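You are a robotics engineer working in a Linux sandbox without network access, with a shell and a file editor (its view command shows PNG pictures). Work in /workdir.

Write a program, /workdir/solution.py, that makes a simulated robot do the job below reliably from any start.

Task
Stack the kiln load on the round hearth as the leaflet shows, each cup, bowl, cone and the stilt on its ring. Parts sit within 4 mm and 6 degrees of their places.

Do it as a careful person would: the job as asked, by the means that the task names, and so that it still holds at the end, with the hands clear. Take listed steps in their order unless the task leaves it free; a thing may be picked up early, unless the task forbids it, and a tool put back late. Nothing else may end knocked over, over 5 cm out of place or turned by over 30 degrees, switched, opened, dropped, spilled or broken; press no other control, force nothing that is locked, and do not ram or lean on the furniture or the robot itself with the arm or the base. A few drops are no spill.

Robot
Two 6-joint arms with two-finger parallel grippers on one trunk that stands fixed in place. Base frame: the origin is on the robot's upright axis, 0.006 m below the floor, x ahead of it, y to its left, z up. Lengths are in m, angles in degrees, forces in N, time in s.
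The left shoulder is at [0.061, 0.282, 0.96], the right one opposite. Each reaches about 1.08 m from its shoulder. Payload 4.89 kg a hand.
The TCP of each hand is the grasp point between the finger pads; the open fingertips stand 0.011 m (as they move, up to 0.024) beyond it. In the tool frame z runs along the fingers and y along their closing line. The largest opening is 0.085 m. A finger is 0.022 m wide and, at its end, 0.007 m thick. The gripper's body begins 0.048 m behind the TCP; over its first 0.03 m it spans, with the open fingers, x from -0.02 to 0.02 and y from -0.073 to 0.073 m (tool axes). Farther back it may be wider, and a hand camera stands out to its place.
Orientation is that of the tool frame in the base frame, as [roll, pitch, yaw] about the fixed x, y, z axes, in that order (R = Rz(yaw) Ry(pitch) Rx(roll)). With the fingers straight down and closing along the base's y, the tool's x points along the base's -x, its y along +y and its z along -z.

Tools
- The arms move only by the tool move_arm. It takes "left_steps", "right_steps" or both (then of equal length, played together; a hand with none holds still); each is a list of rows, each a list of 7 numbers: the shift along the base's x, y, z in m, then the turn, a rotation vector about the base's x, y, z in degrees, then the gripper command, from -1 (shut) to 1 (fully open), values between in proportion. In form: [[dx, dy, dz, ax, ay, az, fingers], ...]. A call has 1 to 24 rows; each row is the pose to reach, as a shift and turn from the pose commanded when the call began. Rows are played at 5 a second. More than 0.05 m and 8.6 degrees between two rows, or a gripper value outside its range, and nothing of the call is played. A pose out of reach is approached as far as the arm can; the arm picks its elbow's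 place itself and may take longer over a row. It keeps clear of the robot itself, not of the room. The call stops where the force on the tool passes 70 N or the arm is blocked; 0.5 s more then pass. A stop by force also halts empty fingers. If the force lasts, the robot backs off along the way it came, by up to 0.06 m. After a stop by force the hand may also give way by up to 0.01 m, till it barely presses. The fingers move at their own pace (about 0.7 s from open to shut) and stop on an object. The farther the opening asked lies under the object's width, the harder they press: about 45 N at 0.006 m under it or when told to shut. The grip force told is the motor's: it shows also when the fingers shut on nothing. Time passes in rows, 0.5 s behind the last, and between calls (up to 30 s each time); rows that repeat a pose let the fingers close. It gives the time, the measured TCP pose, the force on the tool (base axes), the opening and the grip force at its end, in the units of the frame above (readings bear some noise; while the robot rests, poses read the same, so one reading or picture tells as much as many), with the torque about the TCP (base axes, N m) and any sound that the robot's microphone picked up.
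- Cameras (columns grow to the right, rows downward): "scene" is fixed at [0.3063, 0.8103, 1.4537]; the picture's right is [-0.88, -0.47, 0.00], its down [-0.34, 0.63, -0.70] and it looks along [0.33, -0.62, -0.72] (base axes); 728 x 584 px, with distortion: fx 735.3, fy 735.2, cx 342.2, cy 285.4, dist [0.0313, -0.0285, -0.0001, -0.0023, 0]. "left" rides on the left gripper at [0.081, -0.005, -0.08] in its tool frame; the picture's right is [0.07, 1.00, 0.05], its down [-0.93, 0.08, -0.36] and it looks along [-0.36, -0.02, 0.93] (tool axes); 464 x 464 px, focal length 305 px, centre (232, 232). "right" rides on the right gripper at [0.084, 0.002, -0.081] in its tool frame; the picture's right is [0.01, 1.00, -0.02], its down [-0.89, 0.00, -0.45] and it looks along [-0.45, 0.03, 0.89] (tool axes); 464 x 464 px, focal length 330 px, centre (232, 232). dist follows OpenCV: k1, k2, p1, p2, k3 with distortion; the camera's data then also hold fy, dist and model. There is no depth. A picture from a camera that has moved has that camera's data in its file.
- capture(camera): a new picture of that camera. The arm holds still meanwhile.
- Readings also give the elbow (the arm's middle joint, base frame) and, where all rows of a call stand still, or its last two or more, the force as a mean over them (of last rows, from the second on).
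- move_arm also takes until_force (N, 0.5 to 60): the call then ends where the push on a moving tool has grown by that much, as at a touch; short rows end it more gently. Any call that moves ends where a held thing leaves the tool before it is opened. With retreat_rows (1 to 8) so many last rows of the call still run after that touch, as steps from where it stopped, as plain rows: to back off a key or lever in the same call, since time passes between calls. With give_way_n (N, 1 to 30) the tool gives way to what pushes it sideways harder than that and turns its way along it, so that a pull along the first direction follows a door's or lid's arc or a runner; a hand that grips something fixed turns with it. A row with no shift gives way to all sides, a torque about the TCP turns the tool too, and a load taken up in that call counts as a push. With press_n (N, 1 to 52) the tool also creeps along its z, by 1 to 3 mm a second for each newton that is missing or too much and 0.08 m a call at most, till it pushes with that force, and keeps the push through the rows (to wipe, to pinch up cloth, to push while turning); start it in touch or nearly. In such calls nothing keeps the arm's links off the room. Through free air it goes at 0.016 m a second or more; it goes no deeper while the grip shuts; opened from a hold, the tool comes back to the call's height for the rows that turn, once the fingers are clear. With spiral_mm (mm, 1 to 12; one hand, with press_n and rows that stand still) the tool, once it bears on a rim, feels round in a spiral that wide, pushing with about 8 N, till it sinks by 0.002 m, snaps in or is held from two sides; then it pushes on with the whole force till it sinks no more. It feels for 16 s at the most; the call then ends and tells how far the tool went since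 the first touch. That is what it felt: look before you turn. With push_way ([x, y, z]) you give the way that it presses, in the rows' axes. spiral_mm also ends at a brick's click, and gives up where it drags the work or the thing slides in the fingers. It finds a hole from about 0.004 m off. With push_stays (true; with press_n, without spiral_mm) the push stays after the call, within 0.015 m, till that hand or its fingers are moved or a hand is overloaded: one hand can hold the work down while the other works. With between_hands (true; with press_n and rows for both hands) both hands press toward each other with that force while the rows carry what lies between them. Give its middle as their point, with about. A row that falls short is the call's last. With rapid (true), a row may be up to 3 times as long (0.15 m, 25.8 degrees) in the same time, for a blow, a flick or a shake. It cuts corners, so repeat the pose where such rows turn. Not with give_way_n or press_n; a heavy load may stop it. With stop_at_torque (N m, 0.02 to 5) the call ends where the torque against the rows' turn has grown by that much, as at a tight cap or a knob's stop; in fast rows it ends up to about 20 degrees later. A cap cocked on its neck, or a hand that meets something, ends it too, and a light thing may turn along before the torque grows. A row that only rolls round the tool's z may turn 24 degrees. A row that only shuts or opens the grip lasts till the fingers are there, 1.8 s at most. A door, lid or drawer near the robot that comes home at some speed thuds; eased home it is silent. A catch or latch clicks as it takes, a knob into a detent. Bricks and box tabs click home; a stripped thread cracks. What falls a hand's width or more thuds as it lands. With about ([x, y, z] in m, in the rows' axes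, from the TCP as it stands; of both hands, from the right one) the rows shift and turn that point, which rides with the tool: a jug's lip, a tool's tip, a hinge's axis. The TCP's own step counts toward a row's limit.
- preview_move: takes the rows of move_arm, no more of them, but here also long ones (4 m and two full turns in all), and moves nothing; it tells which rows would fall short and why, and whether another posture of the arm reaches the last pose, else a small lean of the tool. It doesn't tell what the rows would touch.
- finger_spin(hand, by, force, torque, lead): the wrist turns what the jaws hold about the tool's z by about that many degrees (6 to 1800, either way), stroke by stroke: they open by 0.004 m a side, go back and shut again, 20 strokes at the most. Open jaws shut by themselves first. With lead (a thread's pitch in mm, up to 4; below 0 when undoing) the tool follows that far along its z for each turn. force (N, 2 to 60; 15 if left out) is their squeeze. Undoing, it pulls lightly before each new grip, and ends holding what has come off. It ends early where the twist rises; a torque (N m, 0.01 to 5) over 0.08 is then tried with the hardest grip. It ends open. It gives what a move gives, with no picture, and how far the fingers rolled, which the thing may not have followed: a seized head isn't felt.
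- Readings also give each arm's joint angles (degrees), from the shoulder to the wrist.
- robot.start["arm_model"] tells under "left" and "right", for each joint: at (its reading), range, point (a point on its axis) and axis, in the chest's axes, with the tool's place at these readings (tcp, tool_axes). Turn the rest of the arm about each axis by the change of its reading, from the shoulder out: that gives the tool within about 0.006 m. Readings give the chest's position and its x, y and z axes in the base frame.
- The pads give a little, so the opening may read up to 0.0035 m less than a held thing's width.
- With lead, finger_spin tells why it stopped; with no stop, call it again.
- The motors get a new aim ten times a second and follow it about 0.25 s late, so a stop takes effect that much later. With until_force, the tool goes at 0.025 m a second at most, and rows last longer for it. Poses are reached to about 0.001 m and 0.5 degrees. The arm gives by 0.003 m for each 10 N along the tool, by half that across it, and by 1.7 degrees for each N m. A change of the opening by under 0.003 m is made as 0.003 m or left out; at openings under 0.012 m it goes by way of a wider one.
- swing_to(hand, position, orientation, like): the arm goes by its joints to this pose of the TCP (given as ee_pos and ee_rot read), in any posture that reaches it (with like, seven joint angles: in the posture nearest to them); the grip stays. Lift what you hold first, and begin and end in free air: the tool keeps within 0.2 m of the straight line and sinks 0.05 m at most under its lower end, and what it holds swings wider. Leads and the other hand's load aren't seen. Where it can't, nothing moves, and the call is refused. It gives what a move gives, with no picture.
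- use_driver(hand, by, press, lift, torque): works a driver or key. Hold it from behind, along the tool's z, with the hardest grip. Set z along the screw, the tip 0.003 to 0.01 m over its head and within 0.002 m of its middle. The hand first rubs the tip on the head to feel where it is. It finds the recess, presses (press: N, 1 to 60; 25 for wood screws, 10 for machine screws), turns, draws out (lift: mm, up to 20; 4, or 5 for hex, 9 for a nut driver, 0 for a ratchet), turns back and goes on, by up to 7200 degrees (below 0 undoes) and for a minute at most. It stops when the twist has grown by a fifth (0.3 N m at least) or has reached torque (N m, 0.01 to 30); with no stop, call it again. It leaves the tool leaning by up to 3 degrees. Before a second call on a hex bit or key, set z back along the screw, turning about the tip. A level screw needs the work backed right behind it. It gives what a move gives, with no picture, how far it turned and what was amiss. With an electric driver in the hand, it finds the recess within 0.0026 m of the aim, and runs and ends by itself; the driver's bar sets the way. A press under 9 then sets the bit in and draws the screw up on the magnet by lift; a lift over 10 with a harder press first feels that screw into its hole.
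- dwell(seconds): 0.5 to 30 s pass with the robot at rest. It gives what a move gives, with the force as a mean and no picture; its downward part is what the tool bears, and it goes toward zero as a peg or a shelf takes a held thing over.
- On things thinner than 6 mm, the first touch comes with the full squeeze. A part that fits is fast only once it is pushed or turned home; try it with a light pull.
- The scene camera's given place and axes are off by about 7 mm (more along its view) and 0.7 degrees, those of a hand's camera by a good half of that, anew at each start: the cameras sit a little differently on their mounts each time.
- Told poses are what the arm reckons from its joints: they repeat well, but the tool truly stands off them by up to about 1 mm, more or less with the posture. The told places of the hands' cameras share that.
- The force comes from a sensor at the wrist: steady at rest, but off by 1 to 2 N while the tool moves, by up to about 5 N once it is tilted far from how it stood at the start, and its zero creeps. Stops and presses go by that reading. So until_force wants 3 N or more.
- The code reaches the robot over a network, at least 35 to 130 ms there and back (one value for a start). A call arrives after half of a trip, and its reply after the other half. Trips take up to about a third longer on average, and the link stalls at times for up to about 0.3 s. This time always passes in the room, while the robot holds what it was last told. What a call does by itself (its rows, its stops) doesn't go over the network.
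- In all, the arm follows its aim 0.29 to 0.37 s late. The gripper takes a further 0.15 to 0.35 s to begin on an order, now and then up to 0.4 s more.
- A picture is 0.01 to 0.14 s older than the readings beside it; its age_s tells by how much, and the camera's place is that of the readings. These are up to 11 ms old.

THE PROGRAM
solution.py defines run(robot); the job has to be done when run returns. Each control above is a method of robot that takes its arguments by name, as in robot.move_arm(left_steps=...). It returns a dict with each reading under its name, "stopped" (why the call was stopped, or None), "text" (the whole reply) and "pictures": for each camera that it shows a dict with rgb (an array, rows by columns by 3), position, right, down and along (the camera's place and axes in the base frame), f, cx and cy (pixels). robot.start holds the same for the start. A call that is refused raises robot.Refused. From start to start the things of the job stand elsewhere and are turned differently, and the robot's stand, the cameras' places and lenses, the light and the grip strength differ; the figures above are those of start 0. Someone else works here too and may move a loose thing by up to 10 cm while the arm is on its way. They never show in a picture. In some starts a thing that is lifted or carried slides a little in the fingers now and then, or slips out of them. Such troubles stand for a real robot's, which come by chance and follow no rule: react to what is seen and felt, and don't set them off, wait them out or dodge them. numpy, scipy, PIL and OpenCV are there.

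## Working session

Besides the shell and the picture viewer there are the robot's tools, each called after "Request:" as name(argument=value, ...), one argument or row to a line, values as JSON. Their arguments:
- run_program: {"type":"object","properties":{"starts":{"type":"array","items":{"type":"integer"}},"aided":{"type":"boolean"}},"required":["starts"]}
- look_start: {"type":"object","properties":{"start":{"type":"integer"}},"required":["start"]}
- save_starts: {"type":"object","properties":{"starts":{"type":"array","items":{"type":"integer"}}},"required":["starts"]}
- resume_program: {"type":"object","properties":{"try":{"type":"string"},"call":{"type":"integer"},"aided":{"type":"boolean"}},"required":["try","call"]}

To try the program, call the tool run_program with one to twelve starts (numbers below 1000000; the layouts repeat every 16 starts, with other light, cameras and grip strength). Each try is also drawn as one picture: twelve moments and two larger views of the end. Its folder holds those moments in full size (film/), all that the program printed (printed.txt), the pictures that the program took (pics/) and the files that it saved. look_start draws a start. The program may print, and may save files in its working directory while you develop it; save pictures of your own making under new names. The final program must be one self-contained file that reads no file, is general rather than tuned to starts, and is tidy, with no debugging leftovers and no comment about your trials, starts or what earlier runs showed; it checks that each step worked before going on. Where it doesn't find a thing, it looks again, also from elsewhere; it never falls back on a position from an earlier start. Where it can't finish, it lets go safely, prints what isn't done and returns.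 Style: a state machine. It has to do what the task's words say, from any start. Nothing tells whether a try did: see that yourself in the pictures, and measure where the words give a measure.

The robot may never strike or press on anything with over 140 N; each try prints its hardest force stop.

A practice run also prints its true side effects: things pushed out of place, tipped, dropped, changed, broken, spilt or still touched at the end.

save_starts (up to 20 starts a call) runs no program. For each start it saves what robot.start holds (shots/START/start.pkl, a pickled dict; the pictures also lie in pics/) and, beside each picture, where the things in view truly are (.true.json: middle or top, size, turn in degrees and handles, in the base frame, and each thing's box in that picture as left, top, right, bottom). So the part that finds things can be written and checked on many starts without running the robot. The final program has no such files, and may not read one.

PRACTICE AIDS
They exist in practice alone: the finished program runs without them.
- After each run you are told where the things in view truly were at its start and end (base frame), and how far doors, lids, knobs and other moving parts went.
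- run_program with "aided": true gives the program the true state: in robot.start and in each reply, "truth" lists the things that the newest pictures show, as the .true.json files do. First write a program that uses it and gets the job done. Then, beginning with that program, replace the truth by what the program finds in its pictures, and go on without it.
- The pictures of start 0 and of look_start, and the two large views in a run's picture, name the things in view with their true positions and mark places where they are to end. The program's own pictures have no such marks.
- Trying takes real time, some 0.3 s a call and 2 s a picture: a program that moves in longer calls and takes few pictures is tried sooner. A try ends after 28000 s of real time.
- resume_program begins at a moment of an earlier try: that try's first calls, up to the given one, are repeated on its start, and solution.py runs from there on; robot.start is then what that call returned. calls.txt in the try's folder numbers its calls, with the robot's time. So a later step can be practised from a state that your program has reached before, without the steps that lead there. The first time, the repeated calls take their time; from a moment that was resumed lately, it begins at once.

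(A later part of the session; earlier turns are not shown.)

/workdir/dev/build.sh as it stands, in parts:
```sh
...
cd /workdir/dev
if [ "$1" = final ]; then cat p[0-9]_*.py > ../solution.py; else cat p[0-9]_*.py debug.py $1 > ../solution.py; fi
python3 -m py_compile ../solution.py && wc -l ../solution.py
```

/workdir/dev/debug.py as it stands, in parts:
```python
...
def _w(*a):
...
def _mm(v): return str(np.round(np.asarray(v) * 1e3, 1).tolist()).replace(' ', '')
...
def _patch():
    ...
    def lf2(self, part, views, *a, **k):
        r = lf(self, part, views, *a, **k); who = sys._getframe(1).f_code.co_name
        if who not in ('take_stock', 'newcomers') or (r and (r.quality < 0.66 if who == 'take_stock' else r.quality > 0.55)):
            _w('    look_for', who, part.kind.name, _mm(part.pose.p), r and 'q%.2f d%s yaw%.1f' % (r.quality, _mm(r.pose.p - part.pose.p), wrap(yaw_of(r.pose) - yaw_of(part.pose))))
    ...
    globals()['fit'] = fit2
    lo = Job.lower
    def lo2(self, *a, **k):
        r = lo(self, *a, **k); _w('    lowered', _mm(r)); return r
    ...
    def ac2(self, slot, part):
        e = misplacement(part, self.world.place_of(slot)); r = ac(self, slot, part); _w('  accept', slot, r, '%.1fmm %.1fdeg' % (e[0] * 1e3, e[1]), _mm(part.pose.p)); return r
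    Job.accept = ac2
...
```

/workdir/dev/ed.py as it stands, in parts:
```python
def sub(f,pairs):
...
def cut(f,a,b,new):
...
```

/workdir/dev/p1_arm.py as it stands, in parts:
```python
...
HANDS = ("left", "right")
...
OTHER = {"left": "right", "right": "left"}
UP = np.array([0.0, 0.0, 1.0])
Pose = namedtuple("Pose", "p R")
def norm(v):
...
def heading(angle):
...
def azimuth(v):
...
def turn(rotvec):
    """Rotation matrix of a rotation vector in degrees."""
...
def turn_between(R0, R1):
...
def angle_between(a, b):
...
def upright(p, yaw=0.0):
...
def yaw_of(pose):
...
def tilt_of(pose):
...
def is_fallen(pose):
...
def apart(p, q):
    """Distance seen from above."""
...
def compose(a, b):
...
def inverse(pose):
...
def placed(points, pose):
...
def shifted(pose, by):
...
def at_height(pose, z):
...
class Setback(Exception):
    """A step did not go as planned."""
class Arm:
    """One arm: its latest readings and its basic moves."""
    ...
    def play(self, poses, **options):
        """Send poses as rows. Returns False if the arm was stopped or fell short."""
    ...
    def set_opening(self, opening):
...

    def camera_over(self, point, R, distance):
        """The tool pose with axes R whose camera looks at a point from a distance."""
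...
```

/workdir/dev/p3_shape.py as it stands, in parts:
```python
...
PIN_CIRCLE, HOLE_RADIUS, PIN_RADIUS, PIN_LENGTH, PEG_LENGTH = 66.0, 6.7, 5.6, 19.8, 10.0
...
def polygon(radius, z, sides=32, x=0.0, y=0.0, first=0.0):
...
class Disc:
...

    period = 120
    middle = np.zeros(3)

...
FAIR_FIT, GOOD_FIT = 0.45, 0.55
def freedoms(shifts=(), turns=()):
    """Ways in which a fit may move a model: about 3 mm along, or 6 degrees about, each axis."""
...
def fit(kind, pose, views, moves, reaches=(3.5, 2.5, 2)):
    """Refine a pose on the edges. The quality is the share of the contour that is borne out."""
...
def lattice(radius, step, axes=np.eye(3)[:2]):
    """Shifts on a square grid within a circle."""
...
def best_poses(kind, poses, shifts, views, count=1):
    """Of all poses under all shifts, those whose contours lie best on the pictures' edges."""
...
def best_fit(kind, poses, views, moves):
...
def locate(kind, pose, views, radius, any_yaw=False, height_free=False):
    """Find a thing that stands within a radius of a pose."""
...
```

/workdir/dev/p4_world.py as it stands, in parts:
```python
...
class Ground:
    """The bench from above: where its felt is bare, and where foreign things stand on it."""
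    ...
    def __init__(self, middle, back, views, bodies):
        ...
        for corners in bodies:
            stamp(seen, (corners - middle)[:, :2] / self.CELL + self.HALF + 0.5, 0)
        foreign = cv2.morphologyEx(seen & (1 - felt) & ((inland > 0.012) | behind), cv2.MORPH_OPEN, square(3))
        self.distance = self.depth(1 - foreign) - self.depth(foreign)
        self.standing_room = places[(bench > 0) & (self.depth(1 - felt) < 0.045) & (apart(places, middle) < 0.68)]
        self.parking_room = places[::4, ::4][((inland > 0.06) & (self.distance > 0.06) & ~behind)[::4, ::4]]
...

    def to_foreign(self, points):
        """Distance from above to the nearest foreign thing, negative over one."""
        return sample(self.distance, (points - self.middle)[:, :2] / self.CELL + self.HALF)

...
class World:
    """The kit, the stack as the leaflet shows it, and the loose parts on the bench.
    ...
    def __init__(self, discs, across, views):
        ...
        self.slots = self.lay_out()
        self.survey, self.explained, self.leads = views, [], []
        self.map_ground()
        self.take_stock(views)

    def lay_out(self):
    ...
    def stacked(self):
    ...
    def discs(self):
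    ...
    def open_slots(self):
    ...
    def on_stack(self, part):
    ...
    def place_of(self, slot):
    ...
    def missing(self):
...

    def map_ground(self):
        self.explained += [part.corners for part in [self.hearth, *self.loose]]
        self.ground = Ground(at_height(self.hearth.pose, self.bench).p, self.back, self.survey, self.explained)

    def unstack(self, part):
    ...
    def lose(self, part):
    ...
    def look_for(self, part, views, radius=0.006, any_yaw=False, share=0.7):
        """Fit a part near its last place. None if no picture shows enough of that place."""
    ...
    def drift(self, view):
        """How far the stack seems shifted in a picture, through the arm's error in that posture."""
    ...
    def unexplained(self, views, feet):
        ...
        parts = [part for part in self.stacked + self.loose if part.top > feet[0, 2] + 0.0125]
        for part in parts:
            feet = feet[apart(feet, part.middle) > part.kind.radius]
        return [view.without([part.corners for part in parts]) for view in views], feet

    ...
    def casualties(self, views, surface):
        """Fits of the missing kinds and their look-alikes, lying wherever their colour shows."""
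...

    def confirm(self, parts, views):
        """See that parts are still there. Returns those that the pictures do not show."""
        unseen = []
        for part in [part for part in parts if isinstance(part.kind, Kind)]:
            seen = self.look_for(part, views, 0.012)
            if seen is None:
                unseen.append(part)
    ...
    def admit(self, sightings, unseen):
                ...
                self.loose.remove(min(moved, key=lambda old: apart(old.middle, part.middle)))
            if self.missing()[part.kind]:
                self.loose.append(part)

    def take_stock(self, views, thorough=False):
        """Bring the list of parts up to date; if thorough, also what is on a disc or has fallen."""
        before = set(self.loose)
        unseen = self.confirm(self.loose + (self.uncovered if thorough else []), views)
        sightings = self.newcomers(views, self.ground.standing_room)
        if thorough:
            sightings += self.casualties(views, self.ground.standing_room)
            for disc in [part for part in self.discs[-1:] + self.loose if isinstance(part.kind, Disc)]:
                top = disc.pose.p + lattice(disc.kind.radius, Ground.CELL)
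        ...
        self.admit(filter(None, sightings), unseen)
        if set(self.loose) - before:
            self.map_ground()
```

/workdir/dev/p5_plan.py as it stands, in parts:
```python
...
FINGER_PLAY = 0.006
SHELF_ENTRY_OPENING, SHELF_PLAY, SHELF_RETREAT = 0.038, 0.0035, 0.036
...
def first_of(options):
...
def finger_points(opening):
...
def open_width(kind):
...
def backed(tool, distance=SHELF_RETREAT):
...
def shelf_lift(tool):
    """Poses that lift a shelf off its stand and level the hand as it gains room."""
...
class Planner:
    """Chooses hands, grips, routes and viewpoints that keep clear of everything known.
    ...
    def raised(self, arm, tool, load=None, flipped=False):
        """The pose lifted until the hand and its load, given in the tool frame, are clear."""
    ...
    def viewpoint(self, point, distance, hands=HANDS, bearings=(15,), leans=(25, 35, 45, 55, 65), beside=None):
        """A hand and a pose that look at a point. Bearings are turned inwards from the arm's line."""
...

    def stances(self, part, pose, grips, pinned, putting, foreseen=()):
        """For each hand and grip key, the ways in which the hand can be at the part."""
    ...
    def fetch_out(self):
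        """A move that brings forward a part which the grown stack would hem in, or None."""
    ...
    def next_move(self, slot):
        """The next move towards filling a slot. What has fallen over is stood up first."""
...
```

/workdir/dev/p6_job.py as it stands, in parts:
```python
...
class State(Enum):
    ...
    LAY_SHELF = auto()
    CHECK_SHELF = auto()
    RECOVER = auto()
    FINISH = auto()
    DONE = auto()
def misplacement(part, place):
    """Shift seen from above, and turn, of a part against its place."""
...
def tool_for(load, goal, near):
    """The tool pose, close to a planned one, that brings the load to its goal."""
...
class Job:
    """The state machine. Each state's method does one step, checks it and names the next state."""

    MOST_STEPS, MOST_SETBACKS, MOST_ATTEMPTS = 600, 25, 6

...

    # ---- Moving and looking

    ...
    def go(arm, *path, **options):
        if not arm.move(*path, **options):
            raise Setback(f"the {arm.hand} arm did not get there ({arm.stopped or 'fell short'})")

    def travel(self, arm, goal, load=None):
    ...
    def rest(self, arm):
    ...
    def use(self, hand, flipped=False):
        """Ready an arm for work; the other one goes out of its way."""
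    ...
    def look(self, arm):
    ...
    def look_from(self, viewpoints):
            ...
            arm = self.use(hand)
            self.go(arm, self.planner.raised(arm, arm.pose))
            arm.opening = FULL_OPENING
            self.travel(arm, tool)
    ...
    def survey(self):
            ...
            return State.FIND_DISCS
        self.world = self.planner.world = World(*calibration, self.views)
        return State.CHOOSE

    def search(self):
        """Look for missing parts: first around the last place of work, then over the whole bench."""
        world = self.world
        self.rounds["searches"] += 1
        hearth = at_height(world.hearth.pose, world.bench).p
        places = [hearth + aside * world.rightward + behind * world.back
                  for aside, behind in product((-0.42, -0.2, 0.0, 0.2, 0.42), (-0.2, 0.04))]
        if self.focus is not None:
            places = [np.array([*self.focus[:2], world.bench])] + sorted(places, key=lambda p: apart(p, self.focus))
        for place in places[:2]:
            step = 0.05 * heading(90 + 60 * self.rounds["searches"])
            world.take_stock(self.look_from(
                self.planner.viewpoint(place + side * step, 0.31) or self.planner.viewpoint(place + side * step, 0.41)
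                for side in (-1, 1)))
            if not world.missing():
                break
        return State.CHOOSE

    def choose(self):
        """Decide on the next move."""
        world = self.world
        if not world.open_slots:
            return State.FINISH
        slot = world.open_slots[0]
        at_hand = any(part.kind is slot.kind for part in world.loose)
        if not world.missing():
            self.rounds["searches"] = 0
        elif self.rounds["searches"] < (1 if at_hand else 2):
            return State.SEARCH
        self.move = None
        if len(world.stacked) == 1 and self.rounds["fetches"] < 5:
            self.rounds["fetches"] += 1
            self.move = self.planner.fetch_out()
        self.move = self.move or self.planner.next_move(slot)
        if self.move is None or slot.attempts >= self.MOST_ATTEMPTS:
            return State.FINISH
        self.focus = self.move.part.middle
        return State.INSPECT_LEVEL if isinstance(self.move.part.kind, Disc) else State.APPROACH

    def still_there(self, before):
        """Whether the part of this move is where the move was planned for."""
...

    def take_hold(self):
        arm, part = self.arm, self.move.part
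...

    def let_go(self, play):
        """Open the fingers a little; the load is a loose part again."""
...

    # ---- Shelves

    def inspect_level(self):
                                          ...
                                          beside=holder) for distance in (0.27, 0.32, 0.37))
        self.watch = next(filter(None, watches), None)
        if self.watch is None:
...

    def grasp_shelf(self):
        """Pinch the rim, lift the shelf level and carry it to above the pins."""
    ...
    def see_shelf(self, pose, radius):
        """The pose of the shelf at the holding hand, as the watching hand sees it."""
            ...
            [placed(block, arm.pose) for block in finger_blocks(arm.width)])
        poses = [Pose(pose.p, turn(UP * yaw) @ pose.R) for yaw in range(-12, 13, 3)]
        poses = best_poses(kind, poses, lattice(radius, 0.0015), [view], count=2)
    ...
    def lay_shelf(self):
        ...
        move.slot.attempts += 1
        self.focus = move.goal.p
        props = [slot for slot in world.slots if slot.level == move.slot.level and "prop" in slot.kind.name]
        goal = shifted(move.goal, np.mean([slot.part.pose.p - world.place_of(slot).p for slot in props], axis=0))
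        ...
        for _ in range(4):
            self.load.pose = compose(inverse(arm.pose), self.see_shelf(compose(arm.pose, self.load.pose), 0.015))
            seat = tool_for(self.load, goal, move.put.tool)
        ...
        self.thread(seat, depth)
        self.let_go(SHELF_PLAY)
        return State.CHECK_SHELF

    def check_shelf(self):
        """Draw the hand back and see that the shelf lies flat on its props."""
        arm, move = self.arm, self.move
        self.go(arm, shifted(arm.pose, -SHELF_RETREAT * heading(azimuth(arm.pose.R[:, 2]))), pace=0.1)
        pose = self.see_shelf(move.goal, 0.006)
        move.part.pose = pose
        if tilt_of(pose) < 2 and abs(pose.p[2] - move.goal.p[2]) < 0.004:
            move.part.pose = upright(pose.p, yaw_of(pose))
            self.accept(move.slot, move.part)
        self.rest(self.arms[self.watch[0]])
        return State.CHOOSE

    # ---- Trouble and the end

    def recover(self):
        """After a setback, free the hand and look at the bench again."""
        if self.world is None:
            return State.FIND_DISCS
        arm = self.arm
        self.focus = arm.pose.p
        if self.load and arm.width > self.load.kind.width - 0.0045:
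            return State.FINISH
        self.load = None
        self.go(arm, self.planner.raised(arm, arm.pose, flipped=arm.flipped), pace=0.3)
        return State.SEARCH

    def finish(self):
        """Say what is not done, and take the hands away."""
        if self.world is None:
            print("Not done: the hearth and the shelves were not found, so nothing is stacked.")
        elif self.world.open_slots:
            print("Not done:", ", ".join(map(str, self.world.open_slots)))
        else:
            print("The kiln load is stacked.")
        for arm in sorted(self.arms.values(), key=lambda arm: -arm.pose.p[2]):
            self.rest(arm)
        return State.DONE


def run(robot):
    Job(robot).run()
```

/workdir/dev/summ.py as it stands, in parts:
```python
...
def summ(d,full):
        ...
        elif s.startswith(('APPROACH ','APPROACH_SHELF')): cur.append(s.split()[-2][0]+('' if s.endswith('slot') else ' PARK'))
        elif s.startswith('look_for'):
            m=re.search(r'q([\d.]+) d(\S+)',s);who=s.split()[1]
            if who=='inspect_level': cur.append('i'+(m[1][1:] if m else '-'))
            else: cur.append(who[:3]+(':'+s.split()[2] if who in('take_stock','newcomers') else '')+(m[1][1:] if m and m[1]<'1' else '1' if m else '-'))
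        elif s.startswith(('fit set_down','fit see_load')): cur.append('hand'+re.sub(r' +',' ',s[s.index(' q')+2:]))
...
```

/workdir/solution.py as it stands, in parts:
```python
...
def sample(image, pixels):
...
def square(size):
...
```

View /workdir/dev/a.png

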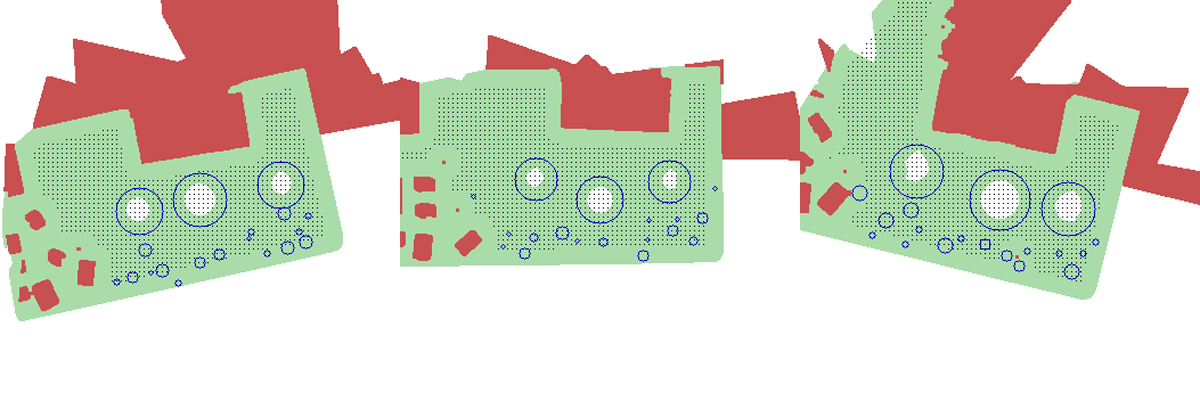

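```bash
cd /workdir/dev && export OMP_NUM_THREADS=1 && python3 - <<'E'
from ed import *
sub('p4_world.py',[('''        foreign = cv2.morphologyEx(seen & (1 - felt) & ((inland > 0.012) | behind), cv2.MORPH_OPEN, square(3))
        self.distance = self.depth(1 - foreign) - self.depth(foreign)
''','''        self.foreign = cv2.morphologyEx(seen & (1 - felt) & ((inland > 0.012) | behind), cv2.MORPH_OPEN, square(3))
        self.distance = self.depth(1 - self.foreign) - self.depth(self.foreign)
'''),
("stamp(seen, (corners - middle)[:, :2] / self.CELL + self.HALF + 0.5, 0)","stamp(seen, self.cells(corners) + 0.5, 0)"),
('''    def to_foreign(self, points):''','''    def cells(self, points):
        return (points - self.middle)[:, :2] / self.CELL + self.HALF

    def recognise(self, part):
        """Strike out a foreign thing that has turned out to be this part."""
        if self.to_foreign(part.spine).min() < 0:
            stamp(self.foreign, self.cells(part.middle + polygon(part.kind.radius + 0.015, 0)) + 0.5, 0)
            self.distance = self.depth(1 - self.foreign) - self.depth(self.foreign)

    def to_foreign(self, points):'''),
("sample(self.distance, (points - self.middle)[:, :2] / self.CELL + self.HALF)","sample(self.distance, self.cells(points))"),
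('''        self.survey, self.explained, self.leads = views, [], []
        self.map_ground()
        self.take_stock(views)
''','''        self.leads = []
        self.map_ground(views)
        self.take_stock(views)
        self.map_ground(views)
'''),
('''    def map_ground(self):
        self.explained += [part.corners for part in [self.hearth, *self.loose]]
        self.ground = Ground(at_height(self.hearth.pose, self.bench).p, self.back, self.survey, self.explained)
''','''    def map_ground(self, views):
        self.ground = Ground(at_height(self.hearth.pose, self.bench).p, self.back, views,
                             [part.corners for part in self.stacked + self.loose])
'''),
('''            feet = feet[apart(feet, part.middle) > part.kind.radius]
''','''            feet = feet[(apart(feet, part.middle) > part.kind.radius) | (feet[:, 2] < part.bottom - 0.02)]
'''),
('''            if self.missing()[part.kind]:
                self.loose.append(part)
''','''            if self.missing()[part.kind]:
                self.loose.append(part)
                self.ground.recognise(part)
'''),
("        before = set(self.loose)\n",""),
('''        if set(self.loose) - before:
            self.map_ground()
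''',''),
('''            sightings += self.casualties(views, self.ground.standing_room)
''','''            sightings += self.casualties(views, self.ground.standing_room) + self.stray_shelves(views)
'''),
('''    def confirm(self, parts, views):''','''    def stray_shelves(self, views):
        """Fits of a missing shelf: at the height of the stands, on the bench, or in its place."""
        kind = self.kit["shelf"]
        if not (views and self.missing()[kind]):
            return []
        places = [(views[0].on_level(views[0].centre, z + kind.height), 0.13)
                  for z in (self.stands[0][3], self.bench)]
        places += [(self.place_of(slot).p + UP * rise, 0.02) for slot in self.ready_slots if slot.kind is kind
                   for rise in (0, 0.01, 0.02)]
        rough = [locate(kind, upright(place), views[:1], radius, any_yaw=True) for place, radius in places]
        return [fit(kind, seen.pose, views, freedoms(np.eye(3), np.eye(3)), (6, 5, 4, 3, 2, 2)) for seen in rough]

    def confirm(self, parts, views):'''),
('''        for part in [part for part in parts if isinstance(part.kind, Kind)]:
            seen = self.look_for(part, views, 0.012)
''','''        for part in parts:
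            seen = self.look_for(part, views, 0.012)
'''),
('''        unseen = self.confirm(self.loose + (self.uncovered if thorough else []), views)
''','''        small = [part for part in self.loose if isinstance(part.kind, Kind)]
        unseen = self.confirm(self.loose + self.uncovered if thorough else small, views)
'''),
])
sub('p3_shape.py',[("    period = 120\n","    period, sure = 120, 0.65\n")])
sub('p1_arm.py',[('''    def camera_over(''','''    def faces(self, tool, point):
        """Whether the camera has a point well in view from a tool pose."""
        camera = compose(tool, self.mount)
        return angle_between(camera.R[:, 2], point - camera.p) < 26

    def camera_over(''')])
sub('p5_plan.py',[('''    def stances(self''','''    def any_viewpoint(self, point, hands=HANDS):
        return first_of(self.viewpoint(point, distance, hands) for distance in (0.31, 0.36, 0.41, 0.48))

    def stances(self''')])

cut('p6_job.py','    MOST_STEPS, MOST','    # ---- Moving and looking','''    MOST_SETBACKS, MOST_ATTEMPTS, MOST_DETOURS = 30, 6, 24

    def __init__(self, robot):
        self.robot = robot
        self.arms = {hand: Arm(robot, hand) for hand in HANDS}
        self.cameras = {hand: Camera() for hand in HANDS}
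        self.planner = Planner(self.arms)
        self.world = None
        self.views, self.row = [], None
        self.move = self.load = self.watch = self.watch_drift = None
        self.unfound = Counter()
        self.rounds = Counter()

    def run(self):
        state = State.FIND_DISCS
        while state is not State.DONE:
            try:
                state = getattr(self, state.name.lower())()
            except (Setback, self.robot.Refused, np.linalg.LinAlgError) as trouble:
                print(f"{state.name}: {trouble}")
                self.rounds["setbacks"] += 1
                excess = self.rounds["setbacks"] - self.MOST_SETBACKS
                state = State.RECOVER if excess < 1 else State.FINISH if excess < 3 else State.DONE
        self.report()

    def report(self):
        if self.world is None:
            print("Not done: the hearth and the shelves were not found, so nothing is stacked.")
        elif self.world.open_slots:
            counts = Counter(map(str, self.world.open_slots))
            print("Not done:", ", ".join(f"{count} x {name}" for name, count in counts.items()))
        else:
            print("The kiln load is stacked.")

''')
sub('p6_job.py',[('''        if not arm.move(*path, **options):
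            raise Setback(f"the {arm.hand} arm did not get there ({arm.stopped or 'fell short'})")
''','''        """Follow a path. An arm that ends off its goal without touching anything corrects once."""
        there = arm.move(*path, **options)
        if not there and not arm.stopped and norm(arm.force) < 12:
            there = arm.move(path[-1], **options)
        if not there:
            raise Setback(arm.stopped.split(";")[0] if arm.stopped else f"the {arm.hand} arm fell short")

    def rise(self, arm, load=None):
        above = self.planner.raised(arm, arm.pose, load, arm.flipped)
        if above.p[2] > arm.pose.p[2] + 0.002:
            self.go(arm, above, pace=0.4)
'''),
("            self.go(arm, self.planner.raised(arm, arm.pose))\n            arm.opening = FULL","            self.rise(arm)\n            arm.opening = FULL"),
("    CHECK_SHELF = auto()\n","    CHECK_SHELF = auto()\n    RETURN_SHELF = auto()\n"),
('''        self.world = self.planner.world = World(*calibration, self.views)
''','''        self.world = self.planner.world = World(*calibration, self.views)
        self.views = []
''')])
cut('p6_job.py','    def search(self)','    def take_hold','''    def search(self):
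        """Look for missing parts: first where they went astray, then over the whole bench."""
        world = self.world
        self.rounds["searches"] += 1
        step = 0.05 * heading(90 + 50 * self.rounds["searches"])
        places = [world.ground.middle + aside * world.rightward + behind * world.back
                  for aside, behind in product((-0.42, -0.2, 0.0, 0.2, 0.42), (-0.21, 0.02))]
        place = places[0]
        for _ in range(16):
            if world.leads:
                place = np.append(world.leads[0][:2], world.bench)
            elif places and world.missing() - self.unfound:
                place = places.pop(int(apart(np.array(places), place).argmin()))
            else:
                break
            if apart(place, world.hearth.pose.p) < world.hearth.kind.radius:
                place[2] = world.discs[-1].pose.p[2]
            world.take_stock(self.look_from(self.planner.any_viewpoint(place + side * step) for side in (-1, 1)),
                             thorough=True)
            world.leads = [lead for lead in world.leads if apart(lead, place) > 0.08]
        world.leads, self.unfound = [], world.missing()
        return State.CHOOSE

    def choose(self):
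        """Decide on the next move."""
        world = self.world
        for slot in world.ready_slots:
            for part in [part for part in world.loose if part.kind is slot.kind and world.on_stack(part)]:
                self.accept(slot, part)
        self.rounds["detours"] += 1
        if not world.open_slots or self.rounds["detours"] > self.MOST_DETOURS:
            return State.FINISH
        slot = world.open_slots[0]
        self.unfound &= world.missing()
        if slot.searches < 2 and all(part.kind is not slot.kind for part in world.loose):
            slot.searches += 1
            del self.unfound[slot.kind]
        if world.missing() - self.unfound:
            return State.SEARCH
        world.leads, self.move = [], None
        if len(world.stacked) == 1 and self.rounds["detours"] < 10:
            self.move = self.planner.fetch_out()
        self.move = self.move or self.planner.next_move(slot)
        if self.move is None and slot.searches < 2:
            slot.searches += 1
            world.leads = [part.middle for part in world.loose if part.kind is slot.kind or world.on_stack(part)]
            return State.SEARCH
        if self.move is None or slot.attempts >= self.MOST_ATTEMPTS:
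            return State.FINISH
        return State.INSPECT_LEVEL if isinstance(self.move.part.kind, Disc) else State.APPROACH

    def unchanged(self, views):
        """Take stock; whether all loose parts are still where the move was planned for."""
        before = {part: part.pose for part in self.world.loose}
        self.world.take_stock(views)
        return set(before) == set(self.world.loose) and all(
            apart(part.pose.p, pose.p) < 0.005 and norm(turn_between(pose.R, part.pose.R)) < 15
            for part, pose in before.items())

    # ---- Holding and setting down

    @property
    def holding(self):
        return bool(self.load) and self.arm.width > self.load.kind.width - 0.0045 and self.arm.squeeze > 8

    def check_hold(self):
        if not self.holding:
            raise Setback(f"the {self.load.kind.name} is not in the fingers")

''')
cut('p6_job.py','    def let_go(self','    # ---- Shelves','''    def let_go(self, play, pose):
        """Open the fingers a little; the load is a loose part again, expected at a pose."""
        part = self.move.part
        self.arm.set_opening(part.kind.width + 2 * play)
        part.pose, self.load = pose, None
        self.world.loose.append(part)

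    def lower(self, seat, beyond=0.01):
        """Sink gently until the load bears. Returns how far above its seat the tool stopped."""
        arm = self.arm
        heights = np.arange(arm.pose.p[2] - seat.p[2], -beyond, -0.001)
        arm.play([shifted(seat, UP * height) for height in heights], until_force=4)
        self.check_hold()
        if not arm.stopped:
            raise Setback(f"nothing bears the {self.load.kind.name}")
        return arm.pose.p[2] - seat.p[2]

    def thread(self, seat, depth):
        """Lower the load over pins that enter it by a depth; where it catches, feel around."""
        for offset in [np.zeros(3), *polygon(0.0015, 0, 4), *polygon(0.003, 0, 6, first=45)]:
            self.go(self.arm, shifted(seat, offset + UP * (depth + 0.004)), pace=0.1, until_force=8)
            if self.lower(shifted(seat, offset)) < 0.004:
                return
            self.go(self.arm, at_height(self.arm.pose, seat.p[2] + depth + 0.004), pace=0.1)
        raise Setback(f"the {self.load.kind.name} does not go over its pins")

    def accept(self, slot, part):
        """Count a part as stacked if it sits well enough; the more tries, the less strictly."""
        place = self.world.place_of(slot)
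        shift, twist = misplacement(part, place)
        allowed = (0.0023, 3.5) if slot.attempts < 3 else (0.0035, 5.0)
        if shift < allowed[0] and twist < allowed[1] and abs(part.pose.p[2] - place.p[2]) < 0.004:
            self.world.loose.remove(part)
            part.pose = upright(part.pose.p, yaw_of(part.pose))
            slot.part, self.rounds["detours"] = part, 0

    # ---- Small parts

    def approach(self):
        """Go over the part, see that it and its neighbours are where they were, and reach for it."""
        arm, move, part = self.use(self.move.hand), self.move, self.move.part
        grip = compose(inverse(part.pose), move.take.tool)
        lookout = move.hand, self.planner.raised(arm, move.take.tool)
        if not arm.faces(lookout[1], part.middle):
            lookout = self.planner.any_viewpoint(part.middle, [move.hand]) or lookout
        if not self.unchanged(self.look_from([lookout])):
            return State.CHOOSE
        arm.opening = open_width(part.kind)
        tool = compose(part.pose, grip)
        self.travel(arm, tool)
        clear = part.top + 0.008 - placed(finger_points(arm.opening), tool)[:, 2].min()
        self.go(arm, shifted(tool, UP * clear), pace=0.4, until_force=8)
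        seen = self.world.look_for(part, [self.look(arm)], 0.004, share=0.4)
        if seen and seen.quality < FAIR_FIT:
            self.world.lose(part)
            return State.SEARCH
        part.pose = seen.pose if seen else part.pose
        tool = compose(part.pose, grip)
        self.go(arm, shifted(tool, UP * clear), tool, pace=0.1, until_force=6)
        return State.GRASP

    def grasp(self):
        """Close the fingers and carry the part to above its goal."""
        self.take_hold()
        if self.world.on_stack(self.move.part):
            self.rise(self.arm, self.load)
        self.travel(self.arm, tool_for(self.load, self.move.goal, self.move.put.tool), self.load)
        self.check_hold()
        return State.SET_DOWN

    def see_load(self, view):
        """Note how the part hangs in the fingers, if it has clearly slid."""
        arm, kind = self.arm, self.load.kind
        held = compose(arm.pose, self.load.pose)
        x, y, z = arm.pose.R.T
        moves = freedoms([x, z], [y])
        poses = [compose(Pose(arm.pose.p, turn(angle * y) @ arm.pose.R), self.load.pose)
                 for angle in range(-20, 21, 5)]
        near = fit(kind, held, [view], moves, (5, 3.5, 2.5, 2))
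        far = best_fit(kind, best_poses(kind, poses, lattice(0.014, 0.001, [x, z]), [view], 5), [view], moves)
        seen = far if far.quality > near.quality + 0.15 else near
        if seen.quality > GOOD_FIT and (apart(seen.pose.p, held.p) > 0.0025 or norm(seen.pose.p - held.p) > 0.0045
                                        or norm(turn_between(seen.pose.R, held.R)) > 4):
            self.load.pose = compose(inverse(arm.pose), seen.pose)

    def set_down(self):
        """See how the part hangs in the fingers, lower it until it bears, and let go."""
        arm, move, load = self.arm, self.move, self.load
        view = self.look(arm)
        self.see_load(view)
        goal = move.goal
        if move.slot:
            move.slot.attempts += 1
            goal = shifted(goal, self.world.drift(view.without([placed(load.corners, arm.pose)])))
        seat = tool_for(load, goal, move.put.tool)
        depth = PEG_LENGTH * self.world.upwards if move.slot and "prop" in load.kind.name else 0.0
        self.go(arm, at_height(seat, arm.pose.p[2]), pace=0.3)
        self.go(arm, shifted(seat, UP * (depth + 0.014)), pace=0.3, until_force=7)
        if depth:
            self.thread(seat, depth)
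        else:
            self.lower(seat)
        self.let_go(FINGER_PLAY - 0.001, goal)
        return State.CHECK

    def check(self):
        """Rise and measure where the part stands. One that was laid down may roll, and is sought."""
        arm, part, world = self.arm, self.move.part, self.world
        self.rise(arm)
        lookout = not arm.faces(arm.pose, part.middle) and self.planner.any_viewpoint(part.middle, [arm.hand])
        view, = self.look_from([lookout or (arm.hand, arm.pose)])
        seen = world.look_for(part, [view], 0.012, share=0.4)
        if is_fallen(part.pose) or seen is None or seen.quality < part.kind.sure - 0.15:
            world.lose(part)
            return State.SEARCH
        part.pose = shifted(seen.pose, -world.drift(view)) if self.move.slot else seen.pose
        return State.CHOOSE

''')
cut('p6_job.py','        self.watch = next(filter','    def grasp_shelf','''        self.watch = first_of(watches)
        if self.watch is None:
            self.planner.mishaps.append(move.put.tool)
            return State.CHOOSE
        view, = self.look_from([self.watch])
        self.watch_drift = world.drift(view)
        for part in world.uncovered:
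            seen = world.look_for(part, [view])
            if seen and (seen.quality < FAIR_FIT or apart(seen.pose.p - self.watch_drift, part.pose.p) > 0.003):
                world.lose(part)
        return State.APPROACH_SHELF if world.open_slots[0] is move.slot else State.SEARCH

    def approach_shelf(self):
        """See that the shelf and the parts along the hand's way in are where they were."""
        world, move, shelf = self.world, self.move, self.move.part
        views = self.look_from([self.planner.any_viewpoint(move.take.tool.p, [move.hand])
                                or self.planner.any_viewpoint(shelf.pose.p)])
        unchanged = self.unchanged(views)
        seen = world.look_for(shelf, views, 0.02, share=0.4)
        if seen is None or seen.quality < GOOD_FIT:
            world.lose(shelf)
            return State.SEARCH
        tool = compose(seen.pose, compose(inverse(shelf.pose), move.take.tool))
        shelf.pose, self.move = seen.pose, move._replace(take=move.take._replace(tool=tool))
        return State.GRASP_SHELF if unchanged and apart(tool.p, move.take.tool.p) < 0.005 else State.CHOOSE

''')
sub('p6_job.py',[("for yaw in range(-12, 13, 3)]","for yaw in range(-21, 22, 3)]"),("compose(arm.pose, self.load.pose), 0.015))","compose(arm.pose, self.load.pose), 0.03))"),
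("        self.focus = move.goal.p\n",""),("self.let_go(SHELF_PLAY)","self.let_go(SHELF_PLAY, goal)")])
cut('p6_job.py','    def check_shelf','def run(robot)','''    def check_shelf(self):
        """Draw the hand back and see how the shelf lies on its props."""
        arm, move = self.arm, self.move
        self.go(arm, shifted(arm.pose, -SHELF_RETREAT * heading(azimuth(arm.pose.R[:, 2]))), pace=0.1)
        move.part.pose = self.see_shelf(move.goal, 0.008)
        self.rest(self.arms[self.watch[0]])
        return State.CHOOSE

    def return_shelf(self):
        """Lay the held shelf back where it was taken from."""
        arm, move = self.arm, self.move
        self.rest(self.arms[OTHER[arm.hand]])
        way = shelf_lift(move.take.tool)[::-1]
        self.travel(arm, way[0], self.load)
        self.go(arm, *way[:2], pace=0.25)
        arm.move(way[2], move.take.tool, pace=0.1, until_force=12)
        self.let_go((SHELF_ENTRY_OPENING - move.part.kind.width) / 2, move.part.pose)
        self.go(arm, move.take.tool, backed(move.take.tool), pace=0.1)
        return State.CHOOSE

    # ---- Trouble and the end

    def recover(self):
        """After a setback, take back what is still held, or else free the hands and look around."""
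        if self.world is None:
            return State.FIND_DISCS
        if self.move is None:
            return State.CHOOSE
        world, arm, move = self.world, self.arm, self.move
        self.planner.mishaps.append(arm.pose)
        if self.holding and isinstance(move.part.kind, Disc):
            return State.RETURN_SHELF
        if self.holding:
            self.move = move._replace(goal=move.part.pose, slot=None, put=move.take)
            self.rise(arm, self.load)
            self.travel(arm, tool_for(self.load, move.part.pose, move.take.tool), self.load)
            return State.SET_DOWN
        if self.load:
            self.load = None
            arm.set_opening(max(arm.width, move.part.kind.width) + 2 * SHELF_PLAY)
            world.leads.append(arm.pose.p)
        elif move.part in world.loose:
            world.lose(move.part)
        world.leads.append(move.part.middle)
        if arm.flipped:
            self.go(arm, backed(arm.pose), pace=0.2)
        self.rise(arm)
        return State.SEARCH

    def finish(self):
        """Set down what is still held, and take the hands away."""
        if self.holding:
            arm = self.arm
            arm.move(at_height(arm.pose, self.world.bench), pace=0.1, until_force=8)
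            self.let_go(FINGER_PLAY, compose(arm.pose, self.load.pose))
            arm.move(backed(arm.pose), pace=0.2)
        for arm in sorted(self.arms.values(), key=lambda arm: -arm.pose.p[2]):
            self.rest(arm)
        return State.DONE


''')
sub('debug.py',[("e = misplacement(part, self.world.place_of(slot)); r = ac(self, slot, part); _w('  accept', slot, r, '%.1fmm %.1fdeg' % (e[0] * 1e3, e[1]), _mm(part.pose.p)); return r",
"e = misplacement(part, self.world.place_of(slot)); ac(self, slot, part)\n        if e[0] < 0.03: _w('  accept', slot, slot.part is part, '%.1fmm %.1fdeg' % (e[0] * 1e3, e[1]), _mm(part.pose.p))"),
("if who not in ('take_stock', 'newcomers') or (r and (r.quality < 0.66 if who == 'take_stock' else r.quality > 0.55)):","if who not in ('take_stock', 'newcomers', 'confirm', '<listcomp>') or (r and (r.quality < 0.66 or norm(r.pose.p - part.pose.p) > 0.003 if who == 'confirm' else r.quality > part.kind.sure - 0.03)):"),
("    lo = Job.lower\n",'''    sl = Job.see_load
    def sl2(self, view):
        b = self.load.pose; sl(self, view); a = self.load.pose
        if a is not b: _w('   >> SLID', _mm(a.p - b.p), np.round(turn_between(b.R, a.R), 1))
    Job.see_load = sl2
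    ad = World.admit
    def ad2(self, *a):
        b = list(self.loose); ad(self, *a)
        if len(b) > 2 or len(self.stacked) > 1:
            for p in self.loose:
                if p not in b: _w('   >> FOUND', p.kind.name, _mm(p.middle), 't%.0f' % tilt_of(p.pose))
    World.admit = ad2
    ls = World.lose
    def ls2(self, p): _w('   >> LOST', p.kind.name, _mm(p.middle)); ls(self, p)
    World.lose = ls2
    lo = Job.lower
''')])
sub('summ.py',[("who in('take_stock','newcomers')","who in('take_stock','newcomers','confirm')"),("elif s.startswith('look_for'):","elif s.startswith('look_for') and not s.startswith(('look_for newc','look_for take','look_for <')):")])
E
./build.sh; python3 -m pyflakes ../solution.py 2>&1 | head; python3 --version; python3 t_w2.py 010_start11
```

```text
2185 ../solution.py
python3.13: No module named pyflakes
Python 3.13.15
010_start11 across 1.1893 up 1.0379 (true 1.0270) bench 747.7 (true 747.5) {'stilt': 1} 23s
```

```bash
cd /workdir && ls dev && wc -l dev/p*.py solution.py && cat dev/build.sh && cat dev/p1_arm.py
```

```text
a.png
b.png
build.sh
built.py
cal0.pkl
cal1.pkl
cal10.pkl
cal12.pkl
cal14.pkl
cal2.pkl
cal3.pkl
cal4.pkl
cal8.pkl
collect.py
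collect2.py
common.py
debug.py
ed.py
lib0.py
m0.png
m1.png
m2.png
m3.png
mont.py
p1_arm.py
p2_view.py
p3_shape.py
p4_world.py
p5_plan.py
p6_job.py
sheet.py
sol_009.py
summ.py
t_a.py
t_cache.py
t_cal.py
t_col.py
t_det.py
t_det2.py
t_disc.py
t_fall.py
t_mk.py
t_plan.py
t_prof.py
t_rect.py
t_res.py
t_res2.py
t_row.py
t_set.py
t_sp.py
t_spots.py
t_st.py
t_up.py
t_w2.py
t_why.py
t_world.py
w10.pkl
w12.pkl
w13.pkl
w15.pkl
w9.pkl
x1.py
x_drop.py
   277 dev/p1_arm.py
   182 dev/p2_view.py
   438 dev/p3_shape.py
   329 dev/p4_world.py
   353 dev/p5_plan.py
   513 dev/p6_job.py
  2185 solution.py
  4277 total
#!/bin/bash
cd /workdir/dev
if [ "$1" = final ]; then cat p[0-9]_*.py > ../solution.py; else cat p[0-9]_*.py debug.py $1 > ../solution.py; fi
python3 -m py_compile ../solution.py && wc -l ../solution.py
import copy
import math
from collections import Counter, namedtuple
from enum import Enum, auto
from functools import lru_cache
from itertools import combinations, product

import cv2
import numpy as np
from scipy.optimize import least_squares
from scipy.spatial.transform import Rotation

# --------------------------------------------------------------------------
# Geometry
# --------------------------------------------------------------------------

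HANDS = ("left", "right")
SIDE = {"left": 1.0, "right": -1.0}
OTHER = {"left": "right", "right": "left"}
UP = np.array([0.0, 0.0, 1.0])

Pose = namedtuple("Pose", "p R")


def norm(v):
    return float(np.linalg.norm(v))


def unit(v):
    return v / np.maximum(np.linalg.norm(v, axis=-1, keepdims=True), 1e-12)


def wrap(angle, period=360.0):
    return (angle + period / 2) % period - period / 2


def heading(angle):
    return np.array([math.cos(math.radians(angle)), math.sin(math.radians(angle)), 0.0])


def azimuth(v):
    return math.degrees(math.atan2(v[1], v[0]))


def turn(rotvec):
    """Rotation matrix of a rotation vector in degrees."""
    return cv2.Rodrigues(np.radians(np.asarray(rotvec, float)))[0]


def turn_between(R0, R1):
    return Rotation.from_matrix(R1 @ R0.T).as_rotvec(degrees=True)


def turn_onto(a, b):
    """Shortest rotation that takes the unit vector a to b."""
    axis = np.cross(a, b)
    return turn(unit(axis) * math.degrees(math.atan2(norm(axis), a @ b)))


def angle_between(a, b):
    return math.degrees(math.atan2(norm(np.cross(a, b)), a @ b))


def tool_axes(yaw, lean, roll=0.0):
    """Fingers down, leaning towards the heading yaw; unrolled, the camera is on that side."""
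    return (turn(UP * yaw) @ turn([0, -lean, 0]) @ np.diag([1.0, -1.0, -1.0])
            @ turn(UP * roll))


def upright(p, yaw=0.0):
    return Pose(np.asarray(p, float), turn(UP * yaw))


def toppled(yaw, tilt, roll=0.0):
    """Axes of a part whose top has tipped towards the heading yaw."""
    return turn(UP * yaw) @ turn([0, tilt, 0]) @ turn(UP * roll)


def yaw_of(pose):
    return azimuth(pose.R[:, 0])


def tilt_of(pose):
    return angle_between(pose.R[:, 2], UP)


def is_fallen(pose):
    return tilt_of(pose) > 10


def apart(p, q):
    """Distance seen from above."""
    return np.linalg.norm((p - q)[..., :2], axis=-1)


def compose(a, b):
    return Pose(a.p + a.R @ b.p, a.R @ b.R)


def inverse(pose):
    return Pose(-pose.R.T @ pose.p, pose.R.T)


def placed(points, pose):
    return pose.p + points @ pose.R.T


def shifted(pose, by):
    return Pose(pose.p + by, pose.R)


def at_height(pose, z):
    return Pose(np.array([pose.p[0], pose.p[1], z]), pose.R)


def blend(a, b, s):
    return Pose(a.p + s * (b.p - a.p), turn(s * turn_between(a.R, b.R)) @ a.R)


# --------------------------------------------------------------------------
# Arm kinematics and motion
# --------------------------------------------------------------------------

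UPPER_ARM, FOREARM, WRIST_OFFSET, WRIST_LINK, TOOL_LENGTH = 0.425, 0.392, 0.134, 0.1, 0.242
JOINT_LOW = np.array([-120.0, -40.0, 14.0, -60.0, 25.0, -171.0])
JOINT_HIGH = np.array([120.0, 106.0, 155.0, 267.0, 155.0, 171.0])
FULL_OPENING = 0.085


def shoulder(hand):
    return np.array([0.06, 0.42 * SIDE[hand], 0.96])


def joints_for(hand, pose, flipped=False, slack=0.0):
    """The six joint angles for a pose, or None if it is not comfortably within reach.

    In the flipped posture the wrist stands above a level tool instead of below it.
    """
    side, z = SIDE[hand], pose.R[:, 2]
    wrist = pose.p - TOOL_LENGTH * z - shoulder(hand)
    if norm(wrist[:2]) < 0.22:
        return None
    plane = azimuth(wrist) + side * math.degrees(math.asin(WRIST_OFFSET / norm(wrist[:2])))
    out, across = heading(plane), heading(plane + 90)
    j5 = math.acos(np.clip(-side * z @ across, -1, 1)) * (-1 if flipped else 1)
    link = unit(np.cross(z, across)) * (-1 if flipped else 1)
    r, h = (wrist - WRIST_LINK * link) @ out, (wrist - WRIST_LINK * link)[2]
    bend = (r * r + h * h - UPPER_ARM ** 2 - FOREARM ** 2) / (2 * UPPER_ARM * FOREARM)
    if abs(bend) > 1:
        return None
    j3 = math.acos(bend)
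    j2 = math.atan2(r, h) - math.atan2(FOREARM * math.sin(j3), UPPER_ARM + FOREARM * bend)
    j4 = math.degrees(j2 + j3 - math.atan2(link @ out, link[2])) + 90
    j6 = -side * math.atan2(np.cross(-link, pose.R[:, 0]) @ z, -link @ pose.R[:, 0])
    q = np.array([-side * plane, math.degrees(j2), math.degrees(j3), wrap(j4 - 105) + 105,
                  math.degrees(j5), math.degrees(j6)])
    folded = np.array([*q[:4], abs(q[4]), q[5]])
    return q if np.all((folded >= JOINT_LOW - slack) & (folded <= JOINT_HIGH + slack)) else None


def arm_chain(hand, q):
    """Elbow, end of the forearm, the two wrist centres, and the tool's pose."""
    side = SIDE[hand]
    out, across = heading(-side * q[0]), heading(90 - side * q[0])

    def slanted(angle):
        return out * math.sin(math.radians(angle)) + UP * math.cos(math.radians(angle))

    elbow = shoulder(hand) + UPPER_ARM * slanted(q[1])
    forearm_end = elbow + FOREARM * slanted(q[1] + q[2])
    first_wrist = forearm_end - side * WRIST_OFFSET * across
    link = slanted(q[1] + q[2] - q[3] + 90)
    wrist = first_wrist + WRIST_LINK * link
    j5 = math.radians(q[4])
    z = np.cross(across, link) * math.sin(j5) - side * across * math.cos(j5)
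    x = turn(-side * q[5] * z) @ -link
    tool = Pose(wrist + TOOL_LENGTH * z, np.column_stack([x, np.cross(z, x), z]))
    return elbow, forearm_end, first_wrist, wrist, tool


class Setback(Exception):
    """A step did not go as planned."""


class Arm:
    """One arm: its latest readings and its basic moves."""

    ROW_SHIFT, ROW_TURN = 0.045, 8.0

    def __init__(self, robot, hand):
        self.robot, self.hand = robot, hand
        self.read(robot.start)
        self.opening = FULL_OPENING
        picture = robot.start["pictures"][hand]
        axes = np.column_stack([picture["right"], picture["down"], picture["along"]])
        self.mount = Pose(self.pose.R.T @ (np.array(picture["position"]) - self.pose.p),
                          self.pose.R.T @ axes)

    def read(self, reply):
        def value(name):
            return np.array(reply[self.hand + "_" + name], float)

        self.pose = Pose(value("ee_pos"),
                         Rotation.from_euler("xyz", value("ee_rot"), degrees=True).as_matrix())
        self.force = value("force")
        self.width = float(value("width"))
        self.squeeze = float(value("grasp_force"))
        self.joints = np.delete(value("joint angles"), 2)
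        self.stopped = reply["stopped"]

    @property
    def flipped(self):
        return self.joints[4] < 0

    def play(self, poses, **options):
        """Send poses as rows. Returns False if the arm was stopped or fell short."""
        grip = float(np.clip(2 * self.opening / FULL_OPENING - 1, -1, 1))
        aim = self.pose
        for first in range(0, len(poses), 24):
            batch = poses[first:first + 24]
            rows = [[*map(float, pose.p - aim.p), *map(float, turn_between(aim.R, pose.R)), grip]
                    for pose in batch]
            self.read(self.robot.move_arm(**{self.hand + "_steps": rows}, **options))
            aim = batch[-1]
            if (self.stopped or norm(aim.p - self.pose.p) > 0.012
                    or norm(turn_between(aim.R, self.pose.R)) > 5):
                return False
        return True

    def rows_along(self, path, pace=1.0):
        """Rows that follow a chain of poses from the present one, easing in and out."""
        chain = [self.pose, *path]
        lengths = [max(norm(b.p - a.p) / self.ROW_SHIFT,
                       norm(turn_between(a.R, b.R)) / self.ROW_TURN, 1e-6) / pace
                   for a, b in zip(chain, chain[1:])]
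        marks = np.concatenate([[0], np.cumsum(lengths)])
        steps = np.array([0.5, *[1.0] * max(0, math.ceil(marks[-1] - 1.2)), 0.55, 0.15])
        rows = []
        for done in np.cumsum(steps) / steps.sum() * marks[-1]:
            i = min(np.searchsorted(marks, done), len(lengths)) - 1
            rows.append(blend(chain[i], chain[i + 1], (done - marks[i]) / lengths[i]))
        return rows + [chain[-1]]

    def move(self, *path, pace=1.0, **options):
        return self.play(self.rows_along(path, pace), **options)

    def joint_path(self, goal):
        """Poses from here to a goal along which no joint passes its end."""
        joints = joints_for(self.hand, goal, self.flipped, slack=3.5)
        if joints is None:
            raise Setback("a pose is out of reach")
        change = joints - self.joints
        count = 2 + int(max(apart(goal.p, self.pose.p) / 0.03, np.abs(change).max() / 8))
        between = [at_height(arm_chain(self.hand, self.joints + s * change)[-1],
                             self.pose.p[2] + s * (goal.p[2] - self.pose.p[2]))
                   for s in np.arange(1, count) / count]
        return [self.pose, *between, goal]

    def swing(self, pose, flipped):
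        """Change between the plain and the flipped posture."""
        self.read(self.robot.swing_to(
            hand=self.hand, position=pose.p.tolist(),
            orientation=Rotation.from_matrix(pose.R).as_euler("xyz", degrees=True).tolist(),
            like=np.insert(joints_for(self.hand, pose, flipped), 2, 0).tolist()))

    def set_opening(self, opening):
        self.opening = float(np.clip(opening, 0, FULL_OPENING))
        self.play([self.pose] * 2)

    def faces(self, tool, point):
        """Whether the camera has a point well in view from a tool pose."""
        camera = compose(tool, self.mount)
        return angle_between(camera.R[:, 2], point - camera.p) < 26

    def camera_over(self, point, R, distance):
        """The tool pose with axes R whose camera looks at a point from a distance."""
        return Pose(point - R @ (self.mount.p + distance * self.mount.R[:, 2]), R)
```

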